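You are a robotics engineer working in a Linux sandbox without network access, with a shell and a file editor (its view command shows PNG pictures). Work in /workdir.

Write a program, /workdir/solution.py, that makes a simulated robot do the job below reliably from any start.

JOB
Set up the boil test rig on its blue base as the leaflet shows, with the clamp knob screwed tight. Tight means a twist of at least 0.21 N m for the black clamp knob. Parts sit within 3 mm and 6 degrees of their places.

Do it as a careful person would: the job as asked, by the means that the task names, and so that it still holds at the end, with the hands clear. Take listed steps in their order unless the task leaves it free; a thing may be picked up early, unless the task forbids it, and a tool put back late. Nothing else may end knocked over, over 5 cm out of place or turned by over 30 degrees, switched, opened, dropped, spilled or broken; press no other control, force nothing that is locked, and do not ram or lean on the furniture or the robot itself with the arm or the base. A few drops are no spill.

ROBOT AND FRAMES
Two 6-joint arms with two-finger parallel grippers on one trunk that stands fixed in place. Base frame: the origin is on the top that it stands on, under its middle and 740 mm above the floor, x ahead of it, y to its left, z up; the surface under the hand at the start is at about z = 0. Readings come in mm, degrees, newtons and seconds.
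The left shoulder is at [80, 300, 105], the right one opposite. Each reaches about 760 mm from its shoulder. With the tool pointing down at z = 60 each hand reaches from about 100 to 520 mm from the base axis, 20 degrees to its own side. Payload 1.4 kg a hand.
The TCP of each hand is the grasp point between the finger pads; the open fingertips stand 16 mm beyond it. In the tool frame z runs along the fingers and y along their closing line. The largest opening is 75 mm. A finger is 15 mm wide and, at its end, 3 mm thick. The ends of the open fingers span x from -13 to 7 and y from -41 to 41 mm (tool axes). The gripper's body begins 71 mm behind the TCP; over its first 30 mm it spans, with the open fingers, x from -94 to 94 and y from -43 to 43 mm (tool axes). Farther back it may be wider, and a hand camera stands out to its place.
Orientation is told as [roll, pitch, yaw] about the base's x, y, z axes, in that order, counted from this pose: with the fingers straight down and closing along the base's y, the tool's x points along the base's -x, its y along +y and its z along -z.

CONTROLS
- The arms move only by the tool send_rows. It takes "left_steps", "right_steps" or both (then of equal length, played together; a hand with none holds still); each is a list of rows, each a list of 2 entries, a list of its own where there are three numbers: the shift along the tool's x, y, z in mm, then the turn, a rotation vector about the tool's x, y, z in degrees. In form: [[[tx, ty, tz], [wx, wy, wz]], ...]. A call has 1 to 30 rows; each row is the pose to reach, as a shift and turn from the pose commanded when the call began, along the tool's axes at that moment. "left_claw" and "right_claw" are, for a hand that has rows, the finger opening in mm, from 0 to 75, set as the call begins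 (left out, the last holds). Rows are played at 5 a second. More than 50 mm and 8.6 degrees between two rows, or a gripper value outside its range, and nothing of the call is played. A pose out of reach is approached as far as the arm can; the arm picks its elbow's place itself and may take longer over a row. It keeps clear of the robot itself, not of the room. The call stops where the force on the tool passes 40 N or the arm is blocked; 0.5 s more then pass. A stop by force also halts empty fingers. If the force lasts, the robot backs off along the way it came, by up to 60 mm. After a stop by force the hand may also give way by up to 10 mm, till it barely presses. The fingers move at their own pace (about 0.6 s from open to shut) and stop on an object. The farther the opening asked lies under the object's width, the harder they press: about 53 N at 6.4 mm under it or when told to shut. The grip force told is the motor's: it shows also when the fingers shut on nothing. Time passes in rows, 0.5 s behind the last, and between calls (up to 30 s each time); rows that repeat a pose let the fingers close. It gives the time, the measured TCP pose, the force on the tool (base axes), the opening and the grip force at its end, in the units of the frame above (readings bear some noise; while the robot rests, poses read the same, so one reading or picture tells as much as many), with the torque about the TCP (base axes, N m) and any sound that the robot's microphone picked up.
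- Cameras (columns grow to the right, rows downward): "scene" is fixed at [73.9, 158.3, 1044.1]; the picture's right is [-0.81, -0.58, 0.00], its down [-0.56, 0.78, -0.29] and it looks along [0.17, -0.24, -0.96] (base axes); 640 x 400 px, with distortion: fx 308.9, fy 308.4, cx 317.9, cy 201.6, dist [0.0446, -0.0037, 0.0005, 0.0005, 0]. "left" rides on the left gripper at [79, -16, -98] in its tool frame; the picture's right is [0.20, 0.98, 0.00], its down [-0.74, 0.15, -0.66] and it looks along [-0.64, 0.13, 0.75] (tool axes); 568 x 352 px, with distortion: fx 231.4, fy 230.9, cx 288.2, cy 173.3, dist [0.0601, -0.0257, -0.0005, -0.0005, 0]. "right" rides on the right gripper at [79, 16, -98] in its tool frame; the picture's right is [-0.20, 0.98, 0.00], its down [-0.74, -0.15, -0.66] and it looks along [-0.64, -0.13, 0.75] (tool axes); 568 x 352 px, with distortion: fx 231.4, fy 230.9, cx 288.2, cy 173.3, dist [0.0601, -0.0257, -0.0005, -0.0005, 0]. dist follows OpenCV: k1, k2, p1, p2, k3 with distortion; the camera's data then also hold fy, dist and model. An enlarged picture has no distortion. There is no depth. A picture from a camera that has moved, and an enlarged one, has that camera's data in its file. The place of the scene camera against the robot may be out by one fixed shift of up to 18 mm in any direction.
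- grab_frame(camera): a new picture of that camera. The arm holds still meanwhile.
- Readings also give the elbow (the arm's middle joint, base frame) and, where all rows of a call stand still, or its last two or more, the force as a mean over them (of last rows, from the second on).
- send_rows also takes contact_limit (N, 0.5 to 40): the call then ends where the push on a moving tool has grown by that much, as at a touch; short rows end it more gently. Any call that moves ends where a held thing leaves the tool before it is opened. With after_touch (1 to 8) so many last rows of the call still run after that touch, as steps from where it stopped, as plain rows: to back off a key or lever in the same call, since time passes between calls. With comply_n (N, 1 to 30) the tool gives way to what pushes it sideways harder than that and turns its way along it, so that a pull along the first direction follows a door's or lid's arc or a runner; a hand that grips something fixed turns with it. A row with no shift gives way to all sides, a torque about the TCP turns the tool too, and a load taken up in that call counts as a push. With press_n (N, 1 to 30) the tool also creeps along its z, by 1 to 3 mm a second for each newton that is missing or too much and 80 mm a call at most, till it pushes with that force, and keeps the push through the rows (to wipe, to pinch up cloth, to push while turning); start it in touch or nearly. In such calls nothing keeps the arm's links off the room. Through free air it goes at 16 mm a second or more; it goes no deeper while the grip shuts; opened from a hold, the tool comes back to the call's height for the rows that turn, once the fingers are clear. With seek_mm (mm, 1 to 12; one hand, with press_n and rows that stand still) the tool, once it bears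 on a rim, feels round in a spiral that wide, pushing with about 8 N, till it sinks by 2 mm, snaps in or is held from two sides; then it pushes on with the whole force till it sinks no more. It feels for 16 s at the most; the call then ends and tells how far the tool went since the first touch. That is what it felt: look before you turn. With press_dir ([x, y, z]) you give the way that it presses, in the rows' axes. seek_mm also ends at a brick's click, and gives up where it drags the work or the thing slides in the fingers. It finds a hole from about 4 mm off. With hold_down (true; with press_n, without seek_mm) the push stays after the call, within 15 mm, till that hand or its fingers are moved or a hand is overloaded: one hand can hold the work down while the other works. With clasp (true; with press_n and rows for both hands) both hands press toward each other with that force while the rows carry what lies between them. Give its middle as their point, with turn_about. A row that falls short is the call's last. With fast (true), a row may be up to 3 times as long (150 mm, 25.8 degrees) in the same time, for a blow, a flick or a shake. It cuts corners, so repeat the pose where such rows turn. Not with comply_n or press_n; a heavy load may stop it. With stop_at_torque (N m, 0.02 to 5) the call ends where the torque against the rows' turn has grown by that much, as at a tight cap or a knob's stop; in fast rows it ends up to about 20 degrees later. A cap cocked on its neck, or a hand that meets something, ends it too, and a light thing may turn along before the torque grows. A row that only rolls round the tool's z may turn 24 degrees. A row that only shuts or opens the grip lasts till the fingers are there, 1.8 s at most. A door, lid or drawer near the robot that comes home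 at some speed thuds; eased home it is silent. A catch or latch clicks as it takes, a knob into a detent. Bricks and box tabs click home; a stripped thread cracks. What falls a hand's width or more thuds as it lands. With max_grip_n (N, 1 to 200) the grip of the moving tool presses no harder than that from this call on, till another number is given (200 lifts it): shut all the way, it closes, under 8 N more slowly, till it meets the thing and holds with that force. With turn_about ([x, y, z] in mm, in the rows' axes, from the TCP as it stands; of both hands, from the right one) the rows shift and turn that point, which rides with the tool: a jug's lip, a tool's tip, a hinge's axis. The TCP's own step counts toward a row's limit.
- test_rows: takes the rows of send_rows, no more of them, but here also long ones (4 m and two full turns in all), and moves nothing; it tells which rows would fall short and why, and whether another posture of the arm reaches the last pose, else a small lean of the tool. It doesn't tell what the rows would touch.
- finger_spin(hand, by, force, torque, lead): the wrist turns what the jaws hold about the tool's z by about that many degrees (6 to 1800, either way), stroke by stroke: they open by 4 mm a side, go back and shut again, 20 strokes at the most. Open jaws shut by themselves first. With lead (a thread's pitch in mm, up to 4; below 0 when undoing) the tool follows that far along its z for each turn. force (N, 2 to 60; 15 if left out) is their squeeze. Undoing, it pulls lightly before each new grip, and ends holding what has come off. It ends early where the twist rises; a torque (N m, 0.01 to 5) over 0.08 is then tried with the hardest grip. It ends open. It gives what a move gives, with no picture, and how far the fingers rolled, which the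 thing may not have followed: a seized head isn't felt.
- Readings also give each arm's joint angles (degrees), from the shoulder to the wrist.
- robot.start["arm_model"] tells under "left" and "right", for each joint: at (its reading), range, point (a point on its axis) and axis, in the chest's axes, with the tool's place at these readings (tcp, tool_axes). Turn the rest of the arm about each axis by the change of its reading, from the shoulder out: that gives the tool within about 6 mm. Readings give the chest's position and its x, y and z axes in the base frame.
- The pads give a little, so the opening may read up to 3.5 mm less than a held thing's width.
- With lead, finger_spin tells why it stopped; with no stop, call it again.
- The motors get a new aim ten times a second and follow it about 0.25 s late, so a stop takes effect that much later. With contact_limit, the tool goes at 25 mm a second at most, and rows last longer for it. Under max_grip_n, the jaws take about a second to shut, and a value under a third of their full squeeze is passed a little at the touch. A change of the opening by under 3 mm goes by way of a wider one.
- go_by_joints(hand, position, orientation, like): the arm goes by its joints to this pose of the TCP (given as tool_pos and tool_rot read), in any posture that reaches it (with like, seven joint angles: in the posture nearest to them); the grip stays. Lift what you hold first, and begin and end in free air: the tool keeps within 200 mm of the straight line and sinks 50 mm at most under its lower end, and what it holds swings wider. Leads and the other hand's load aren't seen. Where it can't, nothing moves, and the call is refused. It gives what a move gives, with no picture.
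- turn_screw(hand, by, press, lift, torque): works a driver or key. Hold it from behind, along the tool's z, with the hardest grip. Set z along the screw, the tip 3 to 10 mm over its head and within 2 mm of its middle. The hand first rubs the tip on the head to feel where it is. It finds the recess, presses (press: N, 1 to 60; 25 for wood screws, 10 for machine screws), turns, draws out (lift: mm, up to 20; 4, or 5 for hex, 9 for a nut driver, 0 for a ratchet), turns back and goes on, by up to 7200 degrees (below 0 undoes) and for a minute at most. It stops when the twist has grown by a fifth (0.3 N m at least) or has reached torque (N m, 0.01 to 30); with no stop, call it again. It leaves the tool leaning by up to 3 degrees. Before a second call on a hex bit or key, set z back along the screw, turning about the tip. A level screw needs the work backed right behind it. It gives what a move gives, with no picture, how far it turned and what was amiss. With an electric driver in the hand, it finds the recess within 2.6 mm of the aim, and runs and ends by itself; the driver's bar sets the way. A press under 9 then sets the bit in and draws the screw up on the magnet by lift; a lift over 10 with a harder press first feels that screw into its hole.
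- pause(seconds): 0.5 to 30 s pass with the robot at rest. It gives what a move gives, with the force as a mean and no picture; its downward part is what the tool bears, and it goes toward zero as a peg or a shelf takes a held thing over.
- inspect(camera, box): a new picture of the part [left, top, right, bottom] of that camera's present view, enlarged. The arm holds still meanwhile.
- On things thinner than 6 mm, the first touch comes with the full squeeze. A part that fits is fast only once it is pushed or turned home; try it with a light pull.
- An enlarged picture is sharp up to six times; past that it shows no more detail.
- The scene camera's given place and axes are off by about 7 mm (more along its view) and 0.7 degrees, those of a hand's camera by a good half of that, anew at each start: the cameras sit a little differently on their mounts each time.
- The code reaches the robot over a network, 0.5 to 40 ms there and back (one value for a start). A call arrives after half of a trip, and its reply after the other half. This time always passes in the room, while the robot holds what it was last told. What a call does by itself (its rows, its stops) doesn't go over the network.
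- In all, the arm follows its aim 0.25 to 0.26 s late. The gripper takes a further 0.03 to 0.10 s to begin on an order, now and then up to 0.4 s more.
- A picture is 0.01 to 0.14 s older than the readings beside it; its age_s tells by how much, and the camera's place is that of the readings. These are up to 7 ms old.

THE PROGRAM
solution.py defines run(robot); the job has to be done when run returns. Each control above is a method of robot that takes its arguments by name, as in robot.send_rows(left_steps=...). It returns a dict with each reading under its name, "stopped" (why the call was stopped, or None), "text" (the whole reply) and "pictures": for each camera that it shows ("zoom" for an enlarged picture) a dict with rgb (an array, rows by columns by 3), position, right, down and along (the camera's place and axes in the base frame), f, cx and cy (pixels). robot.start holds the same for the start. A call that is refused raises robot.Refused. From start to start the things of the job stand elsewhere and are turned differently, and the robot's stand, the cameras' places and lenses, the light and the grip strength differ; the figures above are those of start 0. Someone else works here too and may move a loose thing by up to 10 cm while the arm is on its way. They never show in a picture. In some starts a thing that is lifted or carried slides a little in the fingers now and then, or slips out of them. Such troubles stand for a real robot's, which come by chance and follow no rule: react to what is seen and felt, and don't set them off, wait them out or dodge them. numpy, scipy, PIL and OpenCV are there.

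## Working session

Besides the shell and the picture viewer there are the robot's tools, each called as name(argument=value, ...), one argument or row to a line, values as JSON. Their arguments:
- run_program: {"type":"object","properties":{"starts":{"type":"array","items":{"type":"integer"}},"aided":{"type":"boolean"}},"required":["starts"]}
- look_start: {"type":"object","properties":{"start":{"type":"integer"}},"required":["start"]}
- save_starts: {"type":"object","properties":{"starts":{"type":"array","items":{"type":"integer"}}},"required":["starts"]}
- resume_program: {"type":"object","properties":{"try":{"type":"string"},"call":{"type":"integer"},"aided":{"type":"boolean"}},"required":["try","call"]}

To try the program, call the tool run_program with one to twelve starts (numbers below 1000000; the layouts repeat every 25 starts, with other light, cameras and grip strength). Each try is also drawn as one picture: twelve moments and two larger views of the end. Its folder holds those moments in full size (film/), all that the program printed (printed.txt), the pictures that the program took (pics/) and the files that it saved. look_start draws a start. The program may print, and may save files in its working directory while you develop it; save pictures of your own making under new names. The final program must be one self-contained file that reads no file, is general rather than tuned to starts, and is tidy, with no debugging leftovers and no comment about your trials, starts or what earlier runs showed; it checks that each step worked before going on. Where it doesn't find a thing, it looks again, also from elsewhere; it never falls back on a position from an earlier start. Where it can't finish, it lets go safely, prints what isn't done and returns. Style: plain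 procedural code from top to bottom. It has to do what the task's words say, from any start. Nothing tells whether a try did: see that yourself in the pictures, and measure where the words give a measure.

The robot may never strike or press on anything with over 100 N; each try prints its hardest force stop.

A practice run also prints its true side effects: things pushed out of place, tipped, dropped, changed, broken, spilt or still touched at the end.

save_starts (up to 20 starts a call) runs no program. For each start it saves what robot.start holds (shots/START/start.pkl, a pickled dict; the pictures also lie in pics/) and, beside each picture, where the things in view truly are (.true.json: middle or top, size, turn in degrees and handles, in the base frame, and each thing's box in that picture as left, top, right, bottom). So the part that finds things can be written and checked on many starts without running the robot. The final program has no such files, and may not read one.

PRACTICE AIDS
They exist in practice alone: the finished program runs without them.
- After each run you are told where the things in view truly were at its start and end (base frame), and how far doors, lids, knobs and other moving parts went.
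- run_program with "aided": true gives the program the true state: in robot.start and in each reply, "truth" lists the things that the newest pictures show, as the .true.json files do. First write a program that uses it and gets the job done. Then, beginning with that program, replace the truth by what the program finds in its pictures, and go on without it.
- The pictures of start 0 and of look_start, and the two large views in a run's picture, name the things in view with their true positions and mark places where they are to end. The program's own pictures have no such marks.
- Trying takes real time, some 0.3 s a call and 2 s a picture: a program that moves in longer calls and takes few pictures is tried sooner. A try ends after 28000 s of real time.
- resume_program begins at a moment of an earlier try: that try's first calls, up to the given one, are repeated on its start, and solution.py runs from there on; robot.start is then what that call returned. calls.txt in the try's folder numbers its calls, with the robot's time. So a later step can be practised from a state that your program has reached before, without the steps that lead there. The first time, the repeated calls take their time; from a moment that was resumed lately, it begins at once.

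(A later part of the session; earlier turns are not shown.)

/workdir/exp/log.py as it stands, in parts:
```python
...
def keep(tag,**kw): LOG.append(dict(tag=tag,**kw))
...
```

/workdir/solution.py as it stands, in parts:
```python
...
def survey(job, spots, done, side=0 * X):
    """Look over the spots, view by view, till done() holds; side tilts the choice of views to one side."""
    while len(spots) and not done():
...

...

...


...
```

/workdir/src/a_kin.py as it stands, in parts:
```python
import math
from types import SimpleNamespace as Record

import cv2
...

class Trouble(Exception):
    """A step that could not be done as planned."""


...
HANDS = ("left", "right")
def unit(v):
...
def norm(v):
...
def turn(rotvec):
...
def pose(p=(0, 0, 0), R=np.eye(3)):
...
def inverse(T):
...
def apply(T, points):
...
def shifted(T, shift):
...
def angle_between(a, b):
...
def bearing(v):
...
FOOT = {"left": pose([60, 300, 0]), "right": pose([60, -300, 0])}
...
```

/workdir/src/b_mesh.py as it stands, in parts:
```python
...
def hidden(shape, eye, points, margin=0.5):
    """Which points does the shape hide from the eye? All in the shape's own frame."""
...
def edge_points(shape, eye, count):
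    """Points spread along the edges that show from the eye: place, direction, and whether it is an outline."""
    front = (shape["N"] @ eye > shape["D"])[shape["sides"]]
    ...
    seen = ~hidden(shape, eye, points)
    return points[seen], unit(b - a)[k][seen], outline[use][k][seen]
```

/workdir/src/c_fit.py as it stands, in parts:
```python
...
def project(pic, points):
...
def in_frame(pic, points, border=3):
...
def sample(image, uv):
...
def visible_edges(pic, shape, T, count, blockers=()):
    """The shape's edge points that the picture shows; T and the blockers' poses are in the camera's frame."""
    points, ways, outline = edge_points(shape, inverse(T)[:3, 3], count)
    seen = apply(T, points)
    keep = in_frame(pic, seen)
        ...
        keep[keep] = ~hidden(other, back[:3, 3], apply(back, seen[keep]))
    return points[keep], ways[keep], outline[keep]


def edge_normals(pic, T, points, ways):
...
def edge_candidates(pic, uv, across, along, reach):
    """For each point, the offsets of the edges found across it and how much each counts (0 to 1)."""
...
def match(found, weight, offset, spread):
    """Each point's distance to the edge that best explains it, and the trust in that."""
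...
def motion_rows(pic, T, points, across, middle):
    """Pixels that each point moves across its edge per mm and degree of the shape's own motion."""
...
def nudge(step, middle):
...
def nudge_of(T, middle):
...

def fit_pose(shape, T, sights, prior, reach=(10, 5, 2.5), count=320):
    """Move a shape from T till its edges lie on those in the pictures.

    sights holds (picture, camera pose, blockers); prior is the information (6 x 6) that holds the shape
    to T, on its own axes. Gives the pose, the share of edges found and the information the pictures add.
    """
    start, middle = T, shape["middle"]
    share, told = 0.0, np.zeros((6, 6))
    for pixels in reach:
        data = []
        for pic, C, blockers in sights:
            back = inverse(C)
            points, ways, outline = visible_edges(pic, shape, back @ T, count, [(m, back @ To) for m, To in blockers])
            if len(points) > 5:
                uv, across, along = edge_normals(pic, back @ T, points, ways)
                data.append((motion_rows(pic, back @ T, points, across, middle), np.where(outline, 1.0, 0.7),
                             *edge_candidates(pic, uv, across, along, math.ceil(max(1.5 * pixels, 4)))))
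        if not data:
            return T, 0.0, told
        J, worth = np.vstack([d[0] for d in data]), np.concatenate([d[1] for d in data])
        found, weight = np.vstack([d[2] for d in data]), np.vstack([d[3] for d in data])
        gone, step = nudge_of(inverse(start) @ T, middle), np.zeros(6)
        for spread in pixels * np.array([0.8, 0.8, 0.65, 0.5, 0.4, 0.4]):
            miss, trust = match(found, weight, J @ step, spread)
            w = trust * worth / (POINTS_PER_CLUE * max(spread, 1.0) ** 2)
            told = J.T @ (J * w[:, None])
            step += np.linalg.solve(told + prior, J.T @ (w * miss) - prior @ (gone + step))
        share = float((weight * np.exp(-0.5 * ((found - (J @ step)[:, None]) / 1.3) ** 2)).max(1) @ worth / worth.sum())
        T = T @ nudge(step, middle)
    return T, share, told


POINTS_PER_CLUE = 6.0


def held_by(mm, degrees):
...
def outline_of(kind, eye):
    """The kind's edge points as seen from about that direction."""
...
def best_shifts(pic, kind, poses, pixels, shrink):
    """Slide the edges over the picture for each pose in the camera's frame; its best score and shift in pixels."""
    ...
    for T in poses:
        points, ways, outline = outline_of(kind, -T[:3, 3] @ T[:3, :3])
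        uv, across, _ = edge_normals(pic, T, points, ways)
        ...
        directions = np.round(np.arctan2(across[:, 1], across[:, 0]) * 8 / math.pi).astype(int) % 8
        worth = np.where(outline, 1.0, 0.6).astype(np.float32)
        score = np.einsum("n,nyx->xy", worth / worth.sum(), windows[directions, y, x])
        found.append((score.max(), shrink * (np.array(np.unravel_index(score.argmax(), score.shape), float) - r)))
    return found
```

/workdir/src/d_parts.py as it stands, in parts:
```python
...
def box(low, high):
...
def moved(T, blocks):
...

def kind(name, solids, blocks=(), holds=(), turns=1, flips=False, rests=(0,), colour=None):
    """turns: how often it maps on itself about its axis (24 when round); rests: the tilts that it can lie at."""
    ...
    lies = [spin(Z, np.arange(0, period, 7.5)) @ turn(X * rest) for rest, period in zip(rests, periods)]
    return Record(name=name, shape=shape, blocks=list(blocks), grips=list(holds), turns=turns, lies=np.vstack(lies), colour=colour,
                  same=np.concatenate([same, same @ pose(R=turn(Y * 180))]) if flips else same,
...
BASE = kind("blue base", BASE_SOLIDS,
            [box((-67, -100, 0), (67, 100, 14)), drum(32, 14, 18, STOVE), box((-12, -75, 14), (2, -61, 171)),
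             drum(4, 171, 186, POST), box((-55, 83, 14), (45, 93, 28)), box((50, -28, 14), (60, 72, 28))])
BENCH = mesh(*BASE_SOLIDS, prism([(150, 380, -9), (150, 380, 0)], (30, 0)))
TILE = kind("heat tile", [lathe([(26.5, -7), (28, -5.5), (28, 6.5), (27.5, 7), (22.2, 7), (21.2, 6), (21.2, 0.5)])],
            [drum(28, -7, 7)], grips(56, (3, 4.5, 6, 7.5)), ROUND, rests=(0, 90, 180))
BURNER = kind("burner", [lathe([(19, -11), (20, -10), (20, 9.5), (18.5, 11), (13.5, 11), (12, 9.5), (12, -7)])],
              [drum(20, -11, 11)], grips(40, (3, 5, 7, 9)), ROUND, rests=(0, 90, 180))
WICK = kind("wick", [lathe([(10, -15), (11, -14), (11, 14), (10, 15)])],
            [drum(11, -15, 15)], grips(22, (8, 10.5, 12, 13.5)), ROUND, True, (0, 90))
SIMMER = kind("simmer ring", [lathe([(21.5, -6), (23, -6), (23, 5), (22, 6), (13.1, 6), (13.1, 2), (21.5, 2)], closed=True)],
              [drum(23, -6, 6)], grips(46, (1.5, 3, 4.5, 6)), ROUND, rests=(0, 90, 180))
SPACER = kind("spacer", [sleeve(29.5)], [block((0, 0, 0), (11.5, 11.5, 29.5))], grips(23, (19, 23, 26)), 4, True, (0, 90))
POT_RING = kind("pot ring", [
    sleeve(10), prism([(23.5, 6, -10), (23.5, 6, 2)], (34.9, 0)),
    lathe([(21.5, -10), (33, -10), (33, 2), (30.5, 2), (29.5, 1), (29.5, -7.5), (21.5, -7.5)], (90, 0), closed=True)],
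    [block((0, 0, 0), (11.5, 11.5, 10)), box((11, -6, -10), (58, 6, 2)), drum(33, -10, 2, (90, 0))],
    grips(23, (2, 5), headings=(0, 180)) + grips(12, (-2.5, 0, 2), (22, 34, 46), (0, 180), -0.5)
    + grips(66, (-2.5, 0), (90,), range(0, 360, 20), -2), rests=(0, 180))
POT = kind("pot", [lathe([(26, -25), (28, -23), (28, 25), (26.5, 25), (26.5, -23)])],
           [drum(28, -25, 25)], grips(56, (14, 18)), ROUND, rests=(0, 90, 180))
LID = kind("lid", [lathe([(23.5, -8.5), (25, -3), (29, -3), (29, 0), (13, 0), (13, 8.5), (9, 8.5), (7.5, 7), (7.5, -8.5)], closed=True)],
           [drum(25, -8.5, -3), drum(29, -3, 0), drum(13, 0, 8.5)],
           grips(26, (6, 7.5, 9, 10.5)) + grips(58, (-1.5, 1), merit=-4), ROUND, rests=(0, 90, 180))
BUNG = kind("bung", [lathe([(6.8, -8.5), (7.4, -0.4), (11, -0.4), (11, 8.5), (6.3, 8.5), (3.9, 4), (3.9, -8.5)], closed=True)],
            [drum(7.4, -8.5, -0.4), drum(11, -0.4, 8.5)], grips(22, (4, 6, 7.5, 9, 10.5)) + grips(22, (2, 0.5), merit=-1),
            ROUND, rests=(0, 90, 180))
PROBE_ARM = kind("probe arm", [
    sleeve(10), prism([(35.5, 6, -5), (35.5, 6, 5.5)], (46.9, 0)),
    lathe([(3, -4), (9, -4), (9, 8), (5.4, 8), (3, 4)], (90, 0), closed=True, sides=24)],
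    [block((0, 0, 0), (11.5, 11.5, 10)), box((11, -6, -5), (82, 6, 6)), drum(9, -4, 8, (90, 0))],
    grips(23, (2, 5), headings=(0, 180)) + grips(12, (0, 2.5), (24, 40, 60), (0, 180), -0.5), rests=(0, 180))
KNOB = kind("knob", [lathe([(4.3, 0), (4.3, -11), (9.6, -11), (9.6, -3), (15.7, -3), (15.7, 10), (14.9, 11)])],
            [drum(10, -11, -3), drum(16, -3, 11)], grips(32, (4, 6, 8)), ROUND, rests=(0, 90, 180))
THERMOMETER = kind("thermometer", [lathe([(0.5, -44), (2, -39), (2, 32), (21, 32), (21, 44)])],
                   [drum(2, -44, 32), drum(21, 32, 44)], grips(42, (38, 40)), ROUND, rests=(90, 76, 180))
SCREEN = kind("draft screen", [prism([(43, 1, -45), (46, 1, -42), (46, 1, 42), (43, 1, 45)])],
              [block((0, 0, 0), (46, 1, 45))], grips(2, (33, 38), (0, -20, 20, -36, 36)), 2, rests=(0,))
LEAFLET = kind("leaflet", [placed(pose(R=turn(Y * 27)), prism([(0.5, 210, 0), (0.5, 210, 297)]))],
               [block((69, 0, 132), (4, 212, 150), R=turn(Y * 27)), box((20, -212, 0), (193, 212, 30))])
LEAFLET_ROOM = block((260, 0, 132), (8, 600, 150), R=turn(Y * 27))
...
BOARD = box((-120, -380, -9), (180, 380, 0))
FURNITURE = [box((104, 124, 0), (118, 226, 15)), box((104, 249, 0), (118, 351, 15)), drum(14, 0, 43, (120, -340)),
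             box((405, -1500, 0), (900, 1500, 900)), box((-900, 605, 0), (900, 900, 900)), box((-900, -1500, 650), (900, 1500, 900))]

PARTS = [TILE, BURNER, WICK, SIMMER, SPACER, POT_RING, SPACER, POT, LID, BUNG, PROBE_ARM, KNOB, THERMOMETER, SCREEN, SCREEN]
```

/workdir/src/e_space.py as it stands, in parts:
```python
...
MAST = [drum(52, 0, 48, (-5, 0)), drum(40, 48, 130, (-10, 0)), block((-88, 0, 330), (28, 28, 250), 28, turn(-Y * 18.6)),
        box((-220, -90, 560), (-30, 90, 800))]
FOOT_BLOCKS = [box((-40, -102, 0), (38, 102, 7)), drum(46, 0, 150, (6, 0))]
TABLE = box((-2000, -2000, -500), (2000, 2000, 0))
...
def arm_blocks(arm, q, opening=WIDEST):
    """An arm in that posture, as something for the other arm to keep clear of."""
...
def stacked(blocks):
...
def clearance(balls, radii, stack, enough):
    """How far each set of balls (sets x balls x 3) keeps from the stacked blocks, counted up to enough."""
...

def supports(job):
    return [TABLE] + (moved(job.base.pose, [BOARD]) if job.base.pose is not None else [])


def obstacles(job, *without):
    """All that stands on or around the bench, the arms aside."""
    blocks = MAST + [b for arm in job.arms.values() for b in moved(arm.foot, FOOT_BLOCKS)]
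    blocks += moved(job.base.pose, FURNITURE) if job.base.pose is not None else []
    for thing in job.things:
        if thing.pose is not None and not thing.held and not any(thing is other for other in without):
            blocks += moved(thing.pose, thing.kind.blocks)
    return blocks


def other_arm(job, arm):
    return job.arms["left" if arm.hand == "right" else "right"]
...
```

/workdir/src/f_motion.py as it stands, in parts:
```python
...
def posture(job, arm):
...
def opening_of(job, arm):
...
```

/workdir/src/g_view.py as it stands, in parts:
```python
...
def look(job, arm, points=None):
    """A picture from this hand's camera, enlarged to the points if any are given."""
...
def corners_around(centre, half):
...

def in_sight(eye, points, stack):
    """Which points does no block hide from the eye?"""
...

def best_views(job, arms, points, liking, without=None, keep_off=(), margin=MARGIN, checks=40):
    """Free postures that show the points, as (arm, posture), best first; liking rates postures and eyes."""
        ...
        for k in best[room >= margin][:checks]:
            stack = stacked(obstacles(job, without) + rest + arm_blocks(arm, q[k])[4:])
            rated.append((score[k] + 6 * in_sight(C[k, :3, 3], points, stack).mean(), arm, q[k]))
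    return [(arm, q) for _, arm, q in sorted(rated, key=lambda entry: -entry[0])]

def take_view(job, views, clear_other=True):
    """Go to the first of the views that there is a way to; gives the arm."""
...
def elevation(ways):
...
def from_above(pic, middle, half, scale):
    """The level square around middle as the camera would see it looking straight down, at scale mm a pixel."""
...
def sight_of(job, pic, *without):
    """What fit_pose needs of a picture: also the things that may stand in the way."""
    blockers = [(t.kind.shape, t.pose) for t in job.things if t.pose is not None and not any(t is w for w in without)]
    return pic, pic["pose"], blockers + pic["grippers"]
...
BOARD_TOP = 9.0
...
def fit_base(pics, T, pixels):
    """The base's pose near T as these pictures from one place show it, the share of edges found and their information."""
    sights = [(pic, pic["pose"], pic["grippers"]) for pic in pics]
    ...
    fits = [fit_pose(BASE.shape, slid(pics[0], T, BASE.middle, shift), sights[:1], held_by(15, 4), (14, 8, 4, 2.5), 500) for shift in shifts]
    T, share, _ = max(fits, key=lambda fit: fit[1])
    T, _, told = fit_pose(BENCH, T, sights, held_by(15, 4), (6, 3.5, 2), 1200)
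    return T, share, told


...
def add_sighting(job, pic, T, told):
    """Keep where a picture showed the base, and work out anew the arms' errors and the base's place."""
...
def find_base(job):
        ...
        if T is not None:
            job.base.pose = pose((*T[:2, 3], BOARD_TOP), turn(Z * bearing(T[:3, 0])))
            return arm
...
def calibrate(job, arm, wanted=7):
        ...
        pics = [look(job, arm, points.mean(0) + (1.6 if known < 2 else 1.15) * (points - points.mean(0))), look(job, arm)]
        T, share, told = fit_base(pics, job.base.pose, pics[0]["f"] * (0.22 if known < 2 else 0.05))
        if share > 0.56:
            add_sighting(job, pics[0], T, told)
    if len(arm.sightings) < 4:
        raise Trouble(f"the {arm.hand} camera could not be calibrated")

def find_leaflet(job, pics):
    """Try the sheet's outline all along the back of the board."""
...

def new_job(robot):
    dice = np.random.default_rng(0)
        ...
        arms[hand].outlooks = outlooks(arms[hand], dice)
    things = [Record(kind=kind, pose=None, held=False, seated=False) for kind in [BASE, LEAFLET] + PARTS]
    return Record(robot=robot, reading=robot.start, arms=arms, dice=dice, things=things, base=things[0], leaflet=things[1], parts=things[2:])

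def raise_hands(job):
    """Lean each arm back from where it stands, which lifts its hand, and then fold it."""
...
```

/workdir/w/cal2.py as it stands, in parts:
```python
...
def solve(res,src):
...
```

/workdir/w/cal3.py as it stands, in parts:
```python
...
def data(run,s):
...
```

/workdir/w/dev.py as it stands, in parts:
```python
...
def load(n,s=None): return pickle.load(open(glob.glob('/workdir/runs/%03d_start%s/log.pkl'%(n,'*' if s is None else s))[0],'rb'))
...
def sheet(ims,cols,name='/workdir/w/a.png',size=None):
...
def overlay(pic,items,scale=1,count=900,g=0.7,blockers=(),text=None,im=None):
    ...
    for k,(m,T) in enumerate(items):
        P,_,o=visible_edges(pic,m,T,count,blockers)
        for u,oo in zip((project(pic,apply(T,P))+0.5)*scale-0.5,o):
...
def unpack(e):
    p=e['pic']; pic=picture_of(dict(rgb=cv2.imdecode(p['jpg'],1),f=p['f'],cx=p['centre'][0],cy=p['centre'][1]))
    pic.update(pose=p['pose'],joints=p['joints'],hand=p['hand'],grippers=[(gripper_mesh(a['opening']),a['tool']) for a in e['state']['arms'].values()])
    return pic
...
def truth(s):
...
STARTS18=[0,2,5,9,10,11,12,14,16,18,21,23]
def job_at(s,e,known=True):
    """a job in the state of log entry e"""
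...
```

```bash
cd /workdir && python - <<'E'
s=open('src/b_mesh.py').read()
s=s.replace('''place, direction, and whether it is an outline."""''','''place, direction, and the length that each counts for."""''')
s=s.replace("return points[seen], unit(b - a)[k][seen], outline[use][k][seen]","return points[seen], unit(b - a)[k][seen], np.where(outline[use][k][seen], 1.0, 0.7) * total[-1] / count")
open('src/b_mesh.py','w').write(s)
s=open('src/c_fit.py').read()
s=s.replace('''    points, ways, outline = edge_points(shape, inverse(T)[:3, 3], count)
    seen = apply(T, points)''','''    points, ways, worth = edge_points(shape, inverse(T)[:3, 3], count)
    seen = apply(T, points)''').replace("return points[keep], ways[keep], outline[keep]","return points[keep], ways[keep], worth[keep], keep.mean()")
i=s.index('def fit_pose'); j=s.index('POINTS_PER_CLUE = ')
s=s[:i]+'''def fit_pose(shape, T, sights, prior, reach=(10, 5, 2.5), count=320):
    """Move a shape from T till its edges lie on those in the pictures.

    sights holds (picture, camera pose, blockers); prior is the information (6 x 6) that holds the shape to T, on
    its own axes. Gives the pose, the share of its edges that is in view, the share of these that was found, the
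    evidence (the length found beyond chance) and the information that the pictures add.
    """
    fit, middle = Record(pose=T, in_view=0.0, share=0.0, evidence=0.0, told=np.zeros((6, 6))), shape["middle"]
    for pixels in reach:
        data, fit.in_view = [], 0.0
        for pic, C, blockers in sights:
            back = inverse(C)
            points, ways, worth, in_view = visible_edges(pic, shape, back @ fit.pose, count, [(m, back @ To) for m, To in blockers])
            fit.in_view = max(fit.in_view, in_view)
            if len(points) > 5:
                uv, across, along = edge_normals(pic, back @ fit.pose, points, ways)
                data.append((motion_rows(pic, back @ fit.pose, points, across, middle), worth,
                             *edge_candidates(pic, uv, across, along, math.ceil(max(1.5 * pixels, 4)))))
        if not data:
            break
        J, worth, found, weight = (np.concatenate(column) for column in zip(*data))
        gone, step = nudge_of(inverse(T) @ fit.pose, middle), np.zeros(6)
        for spread in pixels * np.array([0.8, 0.8, 0.65, 0.5, 0.4, 0.4]):
            miss, trust = match(found, weight, J @ step, spread)
            w = trust * worth / (worth.max() * POINTS_PER_CLUE * max(spread, 1.0) ** 2)
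            fit.told = J.T @ (J * w[:, None])
            step += np.linalg.solve(fit.told + prior, J.T @ (w * miss) - prior @ (gone + step))
        met = (weight * np.exp(-0.5 * ((found - (J @ step)[:, None]) / max(0.55 * reach[-1], 1.3)) ** 2)).max(1)
        fit.pose, fit.share, fit.evidence = fit.pose @ nudge(step, middle), met @ worth / worth.sum(), (met - CHANCE) @ worth
    return fit


CHANCE = 0.42
'''+s[j:]
s=s.replace('''points, ways, outline = outline_of(''','''points, ways, worth = outline_of(''').replace('''        worth = np.where(outline, 1.0, 0.6).astype(np.float32)
        score = np.einsum("n,nyx->xy", worth / worth.sum(), windows[directions, y, x])
''','''        score = np.einsum("n,nyx->xy", worth.astype(np.float32), windows[directions, y, x]) - 0.15 * worth.sum()
''')
open('src/c_fit.py','w').write(s)

s=open('src/g_view.py').read()
s=s.replace('''    """The base's pose near T as these pictures from one place show it, the share of edges found and their information."""''','''    """The base's pose near T as these pictures from one place show it."""''')
s=s.replace('''    T, share, _ = max(fits, key=lambda fit: fit[1])
    T, _, told = fit_pose(BENCH, T, sights, held_by(15, 4), (6, 3.5, 2), 1200)
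    return T, share, told
''','''    best = max(fits, key=lambda fit: fit.share)
    fine = fit_pose(BENCH, best.pose, sights, held_by(15, 4), (6, 3.5, 2), 1200)
    return Record(pose=fine.pose, share=best.share, told=fine.told)
''')
s=s.replace('''    T, share, _ = max(fits, key=lambda fit: fit[1])
    return T if share > 0.56 else None''','''    best = max(fits, key=lambda fit: fit.share)
    return best.pose if best.share > 0.56 else None''')
s=s.replace('''        T, share, told = fit_base(pics, job.base.pose, pics[0]["f"] * (0.22 if known < 2 else 0.05))
        if share > 0.56:
            add_sighting(job, pics[0], T, told)
''','''        fit = fit_base(pics, job.base.pose, pics[0]["f"] * (0.22 if known < 2 else 0.05))
        if fit.share > 0.56:
            add_sighting(job, pics[0], fit.pose, fit.told)
            job.wide_views += pics[1:] if known >= 2 else []
''')
i=s.index('def find_leaflet'); j=s.index('def new_job')
s=s[:i]+'''def find_leaflet(job):
    """Try the sheet's outline all along the back of the board; unless it is found, all that strip is avoided."""
    sights, level = [sight_of(job, pic) for pic in job.wide_views], held_by((15, 15, 1), (0.3, 0.3, 2))
    starts = [job.base.pose @ pose((200, y, -BOARD_TOP)) for y in range(-300, 301, 30)]
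    best = max((fit_pose(LEAFLET.shape, T, sights, level, (16, 8, 3), 120) for T in starts), key=lambda fit: fit.evidence)
    if best.share > 0.48:
        job.leaflet = new_thing(job, LEAFLET, best.pose)


def new_thing(job, kind, T):
    job.things.append(Record(kind=kind, pose=T, held=False, seated=kind in (BASE, LEAFLET)))
    return job.things[-1]


'''+s[j:]
i=s.index('    things = [Record(kind=kind, pose=None'); j=s.index('def raise_hands')
s=s[:i]+'''    return Record(robot=robot, reading=robot.start, arms=arms, dice=dice, things=[], base=None, leaflet=None, wide_views=[])


'''+s[j:]
s=s.replace("job.base.pose = pose((*T[:2, 3], BOARD_TOP), turn(Z * bearing(T[:3, 0])))","job.base = new_thing(job, BASE, pose((*T[:2, 3], BOARD_TOP), turn(Z * bearing(T[:3, 0]))))")
s=s.replace("for t in job.things if t.pose is not None and not any(t is w for w in without)]","for t in job.things if t not in without]")
i=s.index('def in_sight'); j=s.index('def best_views')
s=s[:i]+'''def blocked(eye, points, blocks):
    """Which lines of sight from the eye to the points pass through a block, or close by it?"""
    hit, rays = np.zeros(len(points), bool), (points - eye).astype(np.float32).T
    for P, half, _ in blocks:
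        start, ways = (eye - P[:3, 3]) @ P[:3, :3], P[:3, :3].T.astype(np.float32) @ rays + 1e-6
        a, b = ((side * (half + 2) - start).astype(np.float32)[:, None] / ways for side in (-1, 1))
        hit |= np.maximum(np.minimum(a, b).max(0), 0) < np.minimum(np.maximum(a, b).min(0), 1)
    return hit


'''+s[j:]
s=s.replace('''            stack = stacked(obstacles(job, without) + rest + arm_blocks(arm, q[k])[4:])
            rated.append((score[k] + 6 * in_sight(C[k, :3, 3], points, stack).mean(), arm, q[k]))
''','''            hiding = obstacles(job, without) + rest + arm_blocks(arm, q[k])[4:]
            rated.append((score[k] - 6 * blocked(C[k, :3, 3], points, hiding).mean(), arm, q[k]))
''')
open('src/g_view.py','w').write(s)

s=open('src/a_kin.py').read()
s=s.replace("from types import SimpleNamespace as Record\n","")
s=s.replace('''class Trouble''','''class Record:
    """A few named values."""

    def __init__(self, **values):
        self.__dict__.update(values)


class Trouble''')
open('src/a_kin.py','w').write(s)

s=open('src/e_space.py').read()
i=s.index('def supports'); j=s.index('def other_arm')
s=s[:i]+'''def supports(job):
    return [TABLE] + moved(job.base.pose, [BOARD])


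def obstacles(job, *without):
    """All that stands on or around the bench, the arms aside."""
    blocks = MAST + [b for arm in job.arms.values() for b in moved(arm.foot, FOOT_BLOCKS)]
    if job.base:
        blocks += moved(job.base.pose, FURNITURE + ([] if job.leaflet else [LEAFLET_ROOM]))
    return blocks + [b for thing in job.things if not thing.held and thing not in without for b in moved(thing.pose, thing.kind.blocks)]


'''+s[j:]
open('src/e_space.py','w').write(s)

s=open('src/d_parts.py').read()
C={'TILE':(.34,.13,.24),'BURNER':(-.15,.29,.67),'WICK':(.5,.06,.12),'SIMMER':(.08,.47,.44),'SPACER':(-.7,.05,.1),'POT_RING':(-.55,.78,.18),'POT':(-.1,.04,.05),'LID':(0,.27,.35),'BUNG':(-.15,.65,.46),'PROBE_ARM':(-.38,-.44,.41),'KNOB':(-.45,.03,.04),'THERMOMETER':(-.1,.08,.1),'SCREEN':(-.1,.12,.15)}
s=s.replace(", colour=None)",")").replace(", colour=colour,",",")
s=s.replace('''PARTS = [TILE, BURNER, WICK, SIMMER, SPACER, POT_RING, SPACER, POT, LID, BUNG, PROBE_ARM, KNOB, THERMOMETER, SCREEN, SCREEN]
''','''PARTS = [TILE, BURNER, WICK, SIMMER, SPACER, POT_RING, SPACER, POT, LID, BUNG, PROBE_ARM, KNOB, THERMOMETER, SCREEN, SCREEN]

# Colours against the grey table, on the log scale: brightness, red less green, green less blue.
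COLOURS = {TILE: (0.34, 0.13, 0.24), BURNER: (-0.15, 0.29, 0.67), WICK: (0.5, 0.06, 0.12), SIMMER: (0.08, 0.47, 0.44),
           SPACER: (-0.7, 0.05, 0.1), POT_RING: (-0.55, 0.78, 0.18), POT: (-0.1, 0.04, 0.05), LID: (0.0, 0.27, 0.35),
           BUNG: (-0.15, 0.65, 0.46), PROBE_ARM: (-0.38, -0.44, 0.41), KNOB: (-0.45, 0.03, 0.04), THERMOMETER: (-0.1, 0.08, 0.1)}
GROUND_COLOURS = np.array([(0, 0, 0), (0.18, 0.19, 0.27), (-0.19, -0.16, -0.17)])
''')
open('src/d_parts.py','w').write(s)
E
cat > src/h_survey.py <<'E'


# ---------------------------------------------------------------- finding the loose parts

PLATE = box((-67, -100, 0), (67, 100, 14))


def beyond(job, points, flat):
    """How far the points lie outside a block of the bench, along its x and y."""
    return np.abs(apply(inverse(job.base.pose @ flat[0]), points)[..., :2]) - flat[1][:2]


def ground_height(job, points):
    return sum(2 * flat[1][2] * np.clip(-0.3 - beyond(job, points, flat).max(-1) / 3, 0, 1) for flat in (BOARD, PLATE))


def settled(job, kind, T, eye):
    """The poses moved along the line of sight till the part touches what is under it."""
    for _ in range(2):
        skin, way = apply(T, kind.skin), eye - apply(T, kind.middle)
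        T = shifted(T, way / way[..., 2:] * (ground_height(job, skin) - skin[..., 2]).max(-1, keepdims=True))
    return T


def leanings(job, spot, radius):
    """The turns by which a part at this spot may lean off the board's edge."""
    out, turns = beyond(job, spot, BOARD), [np.eye(3)]
    for k in np.flatnonzero((np.abs(out) < radius) & (out.max() < radius)):
        outward = job.base.pose[:3, k] * np.sign(apply(inverse(job.base.pose @ BOARD[0]), spot)[k])
        turns += [turn(np.cross(Z, outward) * angle) for angle in (8, 16, 25)]
    return np.array(turns)


def colours_around(job, pic, middle, half):
    """Lines of sight on a grid around the point, and the colours that they meet, freed of the light's cast."""
    eye, steps = pic["pose"][:3, 3], np.linspace(-half, half, 36)
    rays = middle - eye + np.stack(np.meshgrid(steps, steps), -1).reshape(-1, 2) @ pic["pose"][:3, :2].T
    seen = rays @ pic["pose"][:3, :3]
    colours = sample(pic["tone"], project(pic, seen)[None])[0] @ np.array([[1 / 3, 1, 0], [1 / 3, -1, 1], [1 / 3, 0, -1]])
    ground = eye - rays * (eye[2] - 5) / np.minimum(rays[:, 2:], -1)
    under = GROUND_COLOURS[np.round(ground_height(job, ground) / 11).astype(int)]
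    free = on_show(job, pic, ground + 20 * unit(-rays))
    light = np.median((colours - under)[free if free.sum() > 60 else slice(None)], 0)
    return Record(eye=eye, ends=eye + 2 * rays[in_frame(pic, seen)], colours=(colours - light)[in_frame(pic, seen)], free=free[in_frame(pic, seen)])


def colour_miss(kind, colours):
    return np.linalg.norm((colours - COLOURS[kind]) / (0.4, 0.09, 0.14), axis=-1)


def colour_under(kind, T, grid):
    on = hidden(kind.shape, apply(inverse(T), grid.eye), apply(inverse(T), grid.ends)) & grid.free
    return np.median(grid.colours[on], 0) if on.any() else np.full(3, 9.0)


def fit_lying(job, kind, T, sight):
    """Fit a part that lies on the bench."""
    pic, C, _ = sight
    per_mm = pic["f"] / norm(apply(T, kind.middle) - C[:3, 3])
    pixels = per_mm * max(4, kind.radius / 7)
    for reach in ((pixels, pixels / 2), (pixels / 3, max(2.0, 0.7 * per_mm))):
        T = settled(job, kind, T, C[:3, 3])
        tilt = 8 if len(leanings(job, apply(T, kind.middle), kind.radius)) > 1 else 2
        back = np.kron(np.eye(2), T[:3, :3])
        fit = fit_pose(kind.shape, T, [sight], back.T @ held_by((6, 6, 1.5), (tilt, tilt, 8)) @ back, reach, 260)
        T = fit.pose
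    return fit


def guesses_at(job, pic, kind, seed):
    """A few unlike poses near the seed at which the kind's edges match best."""
    eye, span = pic["pose"][:3, 3], kind.radius + 8
    turns = (leanings(job, seed, 1.6 * kind.radius)[:, None] @ kind.lies).reshape(-1, 3, 3)
    poses = settled(job, kind, pose(seed - turns @ kind.middle, turns), eye)
    top = from_above(pic, seed, 2.3 * span, max(kind.radius / 50, 0.5))
    scores, shifts = (np.array(column) for column in zip(*best_shifts(top, kind, inverse(top["pose"]) @ poses, span / top["scale"], 2)))
    poses = shifted(poses, shifts @ top["pose"][:3, :2].T * (eye - apply(poses, kind.middle))[:, 2:] / top["f"])
    skins, guesses = apply(poses, kind.skin[::5]), []
    while len(guesses) < 6 and scores.max() > 0:
        guesses.append(poses[scores.argmax()])
        scores[np.linalg.norm(skins - skins[scores.argmax()], axis=2).mean(1) < 0.2 * kind.radius] = 0
    return guesses


def identify(job, pic, seed, kinds, guesses=()):
    """The fit, with its kind, that best accounts for the edges and colours at the seed; None if none does."""
    grid, sight, fits = colours_around(job, pic, seed, 65), sight_of(job, pic), []
    near = np.linalg.norm((grid.ends + grid.eye) / 2 - seed, axis=1) < 26
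    for kind in kinds:
        if guesses or (colour_miss(kind, grid.colours[near]) < 2).sum() > 3:
            for T in [*guesses, *guesses_at(job, pic, kind, seed)]:
                if colour_miss(kind, colour_under(kind, T, grid)) < 4:
                    fit = fit_lying(job, kind, T, sight)
                    fit.kind, fit.miss = kind, colour_miss(kind, colour_under(kind, fit.pose, grid))
                    fits.append(fit)
    job.fits = fits
    fits = [fit for fit in fits if fit.share > 0.53 and fit.in_view > 0.6 and fit.miss < 3]
    return max(fits, key=lambda fit: fit.evidence / (1 + fit.miss ** 2 / 6), default=None)


def on_show(job, pic, points, *without):
    """Which points does the picture show, with nothing known in the way?"""
    eye, arm, other = pic["pose"][:3, 3], pic["arm"], other_arm(job, pic["arm"])
    seen = in_frame(pic, apply(inverse(pic["pose"]), points))
    shape, tool = pic["grippers"][HANDS.index(arm.hand)]
    seen[seen] = ~hidden(shape, apply(inverse(tool), eye), apply(inverse(tool), points[seen]))
    arms = arm_blocks(other, posture(job, other), opening_of(job, other)) + arm_blocks(arm, posture(job, arm))[4:]
    seen[seen] = ~blocked(eye, points[seen], obstacles(job, *without) + arms)
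    return seen


def on_bench(job, points):
    x, y, _ = np.moveaxis(points - job.base.pose[1, 3] * Y, -1, 0)
    return (x > -30) & (x < job.base.pose[0, 3] + 385) & (y > -560) & (y < 590)


def seeds_in(job, pic):
    """Places on the bench where sharp edges run several ways and nothing known accounts for them, strongest first."""
    eye = pic["pose"][:3, 3]
    top = from_above(pic, np.append(eye[:2], 14), min(1.6 * eye[2], 480), 1.5)
    spots = top["spots"][::3, ::3]
    shown = on_bench(job, spots) & (elevation(eye - spots) > 32)
    shown[shown] = on_show(job, pic, eye + (spots[shown] - eye) * (eye[2] - 3) / (eye[2] - 14))
    shown = cv2.resize(cv2.erode(shown.astype(np.uint8), np.ones((3, 3))), top["shown"].shape, interpolation=cv2.INTER_NEAREST)
    sharp = top["tone"] - cv2.GaussianBlur(top["tone"], (0, 0), 2.0)
    gx, gy = (cv2.Sobel(sharp, cv2.CV_32F, dx, 1 - dx, scale=0.25) for dx in (1, 0))
    xx, xy, yy = (gx * gx).sum(2), (gx * gy).sum(2), (gy * gy).sum(2)
    xx, xy, yy = [cv2.GaussianBlur(part * shown / (xx + yy + 0.07 ** 2), (0, 0), 8) for part in (xx, xy, yy)]
    crossing = (xx + yy - np.hypot(xx - yy, 2 * xy)) / 2
    peaks = (crossing == cv2.dilate(crossing, np.ones((21, 21)))) & (crossing > 0.055)
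    return top["spots"][peaks][np.argsort(-crossing[peaks])]


def loose(job, kind=None):
    return [thing for thing in job.things if not thing.seated and not thing.held and kind in (None, thing.kind)]


def scan(job, arm):
    """Take in anew all loose parts that this hand's camera shows; gives its picture."""
    wide = look(job, arm)
    eye = wide["pose"][:3, 3]
    stale = [thing for thing in loose(job) if thing.kind in COLOURS and elevation(eye - thing.pose[:3, 3]) > 40
             and on_show(job, wide, apply(thing.pose, 1.15 * thing.kind.skin), thing).all()]
    job.things = [thing for thing in job.things if thing not in stale]
    known, unnamed = len(job.things), []
    for seed in seeds_in(job, wide):
        if not blocked(eye, np.array([2 * seed - eye]), [b for t in job.things[known:] for b in moved(t.pose, t.kind.blocks)])[0]:
            fit = identify(job, look(job, arm, corners_around(seed, (85, 85, 0))), seed, COLOURS)
            if fit:
                new_thing(job, fit.kind, fit.pose).fit = fit
            else:
                unnamed.append(2 * seed - eye)
    for thing in stale if unnamed else []:
        alone = all(norm(thing.pose[:3, 3] - other.pose[:3, 3]) > 20 for other in job.things[known:])
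        if alone and blocked(eye, np.array(unnamed), moved(thing.pose, thing.kind.blocks)).any():
            job.things.append(thing)
    return wide


def bench_spots(job):
    """A grid over the part of the table where loose things can lie within reach."""
    spots = np.array([(x, y, 15.0) for x in range(-10, 640, 25) for y in range(-525, 576, 25)]) + job.base.pose[1, 3] * Y
    near = np.min([np.linalg.norm(spots - foot[:3, 3], axis=1) for foot in FOOT.values()], 0) < 600
    return spots[near & (clearance(spots[:, None], [0.0], stacked(obstacles(job, *loose(job))), 20) > 12)]


def survey(job, spots, done, side=0 * X):
    """Look over the spots, view by view, till done() holds; side tilts the choice of views to one side."""
    while len(spots) and not done():
        apart = np.linalg.norm(spots[:, None] - spots, axis=2)
        middle = spots[((apart < 150).sum(1) - np.linalg.norm(spots - job.base.pose[:3, 3], axis=1) / 12).argmax()]
        away = np.linalg.norm(spots - middle, axis=1)

        def liking(arm, q, eyes):
            ways = eyes - middle
            return np.minimum(elevation(ways), 72) / 12 - np.abs(np.linalg.norm(ways, axis=1) - 400) / 100 + 4 * unit(ways) @ side

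        try:
            arm = take_view(job, best_views(job, list(job.arms.values()), job.dice.permutation(spots[away < 190])[:24], liking, checks=10))
            pic = scan(job, arm)
            seen = on_show(job, pic, spots, *loose(job)) & (elevation(pic["pose"][:3, 3] - spots) > 40)
        except Trouble:
            seen = away < 80
        spots = spots[~seen & (away > 45)]
E
cd w && sed -i 's/P,_,o=visible_edges(pic,m,T,count,blockers)/P,_,o,_=visible_edges(pic,m,T,count,blockers)/' dev.py && cat > v11.py <<'E'
exec(open('dev.py').read())
LEAF=pickle.load(open('leaf.pkl','rb'))
rec=[]; _id=identify
def identify(job,pic,seed,kinds,guesses=()):
    fit=_id(job,pic,seed,kinds,guesses); eye=pic['pose'][:3,3]
    d=[norm(np.cross(unit(seed-eye),t['centre']-eye))-norm(t['size'])/2 for t in TR]; t=TR[int(np.argmin(d))] if min(d)<5 else None
    r=dict(s=s,n=n,true=t and t['kind'],got=fit and fit.kind.name,fits=[(f.kind.name,f.share,f.evidence,f.miss,f.in_view,angle_between(f.pose[:3,2],Z)) for f in job.fits])
    if t: r['vis']=on_show(job,pic,corners_around(t['centre'],[max(t['size'])/2.5]*2+[0])).mean()
    if fit:
        same=[t for t in TR if t['kind']==fit.kind.name]; c=apply(fit.pose,fit.kind.middle); t=min(same,key=lambda t:norm(t['centre']-c)) if same else None
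        tilt=angle_between(fit.pose[:3,2],Z); tilt=min(tilt,180-tilt) if fit.kind in(WICK,SPACER) else tilt
        r.update(e=norm(t['centre']-c) if t else 999,tilt=abs(tilt-t['tilt']) if t else 0,share=fit.share,ev=fit.evidence,miss=fit.miss)
    im=overlay(pic,[(fit.kind.shape,inverse(pic['pose'])@fit.pose)] if fit else [],1,300,.7); u=project(pic,apply(inverse(pic['pose']),seed)); px=int(pic['f']/norm(seed-eye)*130)
    cv2.circle(im,tuple(u.astype(int)),2,(0,255,255),-1); r['im']=cv2.resize(cv2.getRectSubPix(im,(px,px),tuple(u)),(170,170),interpolation=cv2.INTER_AREA); rec.append(r)
    return fit
for s in STARTS18[int(sys.argv[1])::2]:
    L=load(18,s); TR=[t for t in truth(s) if t['kind']!='draft screen']; things=None; t0=time.time(); first=None
    for n,e in enumerate([e for e in L if e.get('by')=='scan']):
        job=job_at(s,e); job.leaflet.pose=LEAF[s]; job.base.seated=job.leaflet.seated=True
        if things: job.things=things; job.base,job.leaflet=things[:2]
        scan(job,emulate(job,e)); things=job.things
        if first is None and all(len(loose(job,k))>=PARTS.count(k) for k in PARTS): first=n
    print(s,'all at',first,'missing',[k.name for k in set(PARTS) if len(loose(job,k))<PARTS.count(k)],'extra',[k.name for k in set(PARTS) if len(loose(job,k))>PARTS.count(k)],round(time.time()-t0))
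pickle.dump(rec,open(f'r11_{sys.argv[1]}.pkl','wb'))
E
cat > v12.py <<'E'
exec(open('dev.py').read())
rec=sum((pickle.load(open(f'r11_{i}.pkl','rb')) for i in (0,1)),[])
wrong=[r for r in rec if r['got'] and (r['e']>9 or r['tilt']>9)]; missed=[r for r in rec if r['true'] and not r['got'] and r['vis']>.9]
print(len(rec),'found',sum(bool(r['got']) for r in rec),'wrong',len(wrong),'missed',len(missed))
for r in wrong: cv2.putText(r['im'],'%d/%d %s e%d t%d'%(r['s'],r['n'],r['got'][:6],r['e'],r['tilt']),(2,12),0,.42,(255,255,255)); cv2.putText(r['im'],'%.2f %d m%.1f'%(r['share'],r['ev'],r['miss']),(2,165),0,.42,(255,255,255))
for r in missed:
    cv2.putText(r['im'],'%d/%d miss %s'%(r['s'],r['n'],r['true'][:6]),(2,12),0,.42,(255,255,0)); f=[f for f in r['fits'] if f[0]==r['true']]
    if f: cv2.putText(r['im'],'%.2f %d m%.1f v%.1f'%max(f,key=lambda f:f[2])[1:5],(2,165),0,.42,(255,255,0))
sheet([r['im'] for r in wrong+missed],10)
E
export OMP_NUM_THREADS=1; time (python v11.py 0 & python v11.py 1; wait); python v12.py
```

```text
2 all at 8 missing [] extra ['thermometer', 'pot', 'heat tile'] 52
9 all at 7 missing [] extra ['probe arm', 'lid', 'thermometer', 'pot', 'spacer', 'heat tile'] 55
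11 all at 12 missing [] extra ['thermometer', 'pot', 'spacer', 'heat tile'] 54
14 all at None missing ['wick'] extra ['thermometer', 'pot', 'spacer', 'heat tile'] 58
18 all at 9 missing [] extra ['lid', 'thermometer', 'burner', 'pot', 'spacer', 'heat tile'] 48
23 all at None missing ['wick'] extra ['lid', 'thermometer', 'pot', 'spacer', 'heat tile'] 47
0 all at 4 missing ['bung'] extra ['thermometer', 'pot ring', 'pot', 'heat tile', 'knob'] 63
5 all at 8 missing [] extra ['lid', 'thermometer', 'pot', 'heat tile'] 60
10 all at 7 missing [] extra ['thermometer', 'pot ring', 'spacer', 'pot', 'heat tile'] 52
12 all at 6 missing [] extra ['thermometer', 'pot ring', 'spacer', 'pot', 'heat tile'] 46
16 all at 4 missing [] extra ['lid', 'thermometer', 'spacer', 'pot', 'heat tile'] 60
21 all at 3 missing [] extra ['probe arm', 'thermometer', 'spacer', 'pot', 'heat tile'] 43
550 found 465 wrong 156 missed 1
real	5m25.087s
user	10m29.558s
sys	0m3.557s
```

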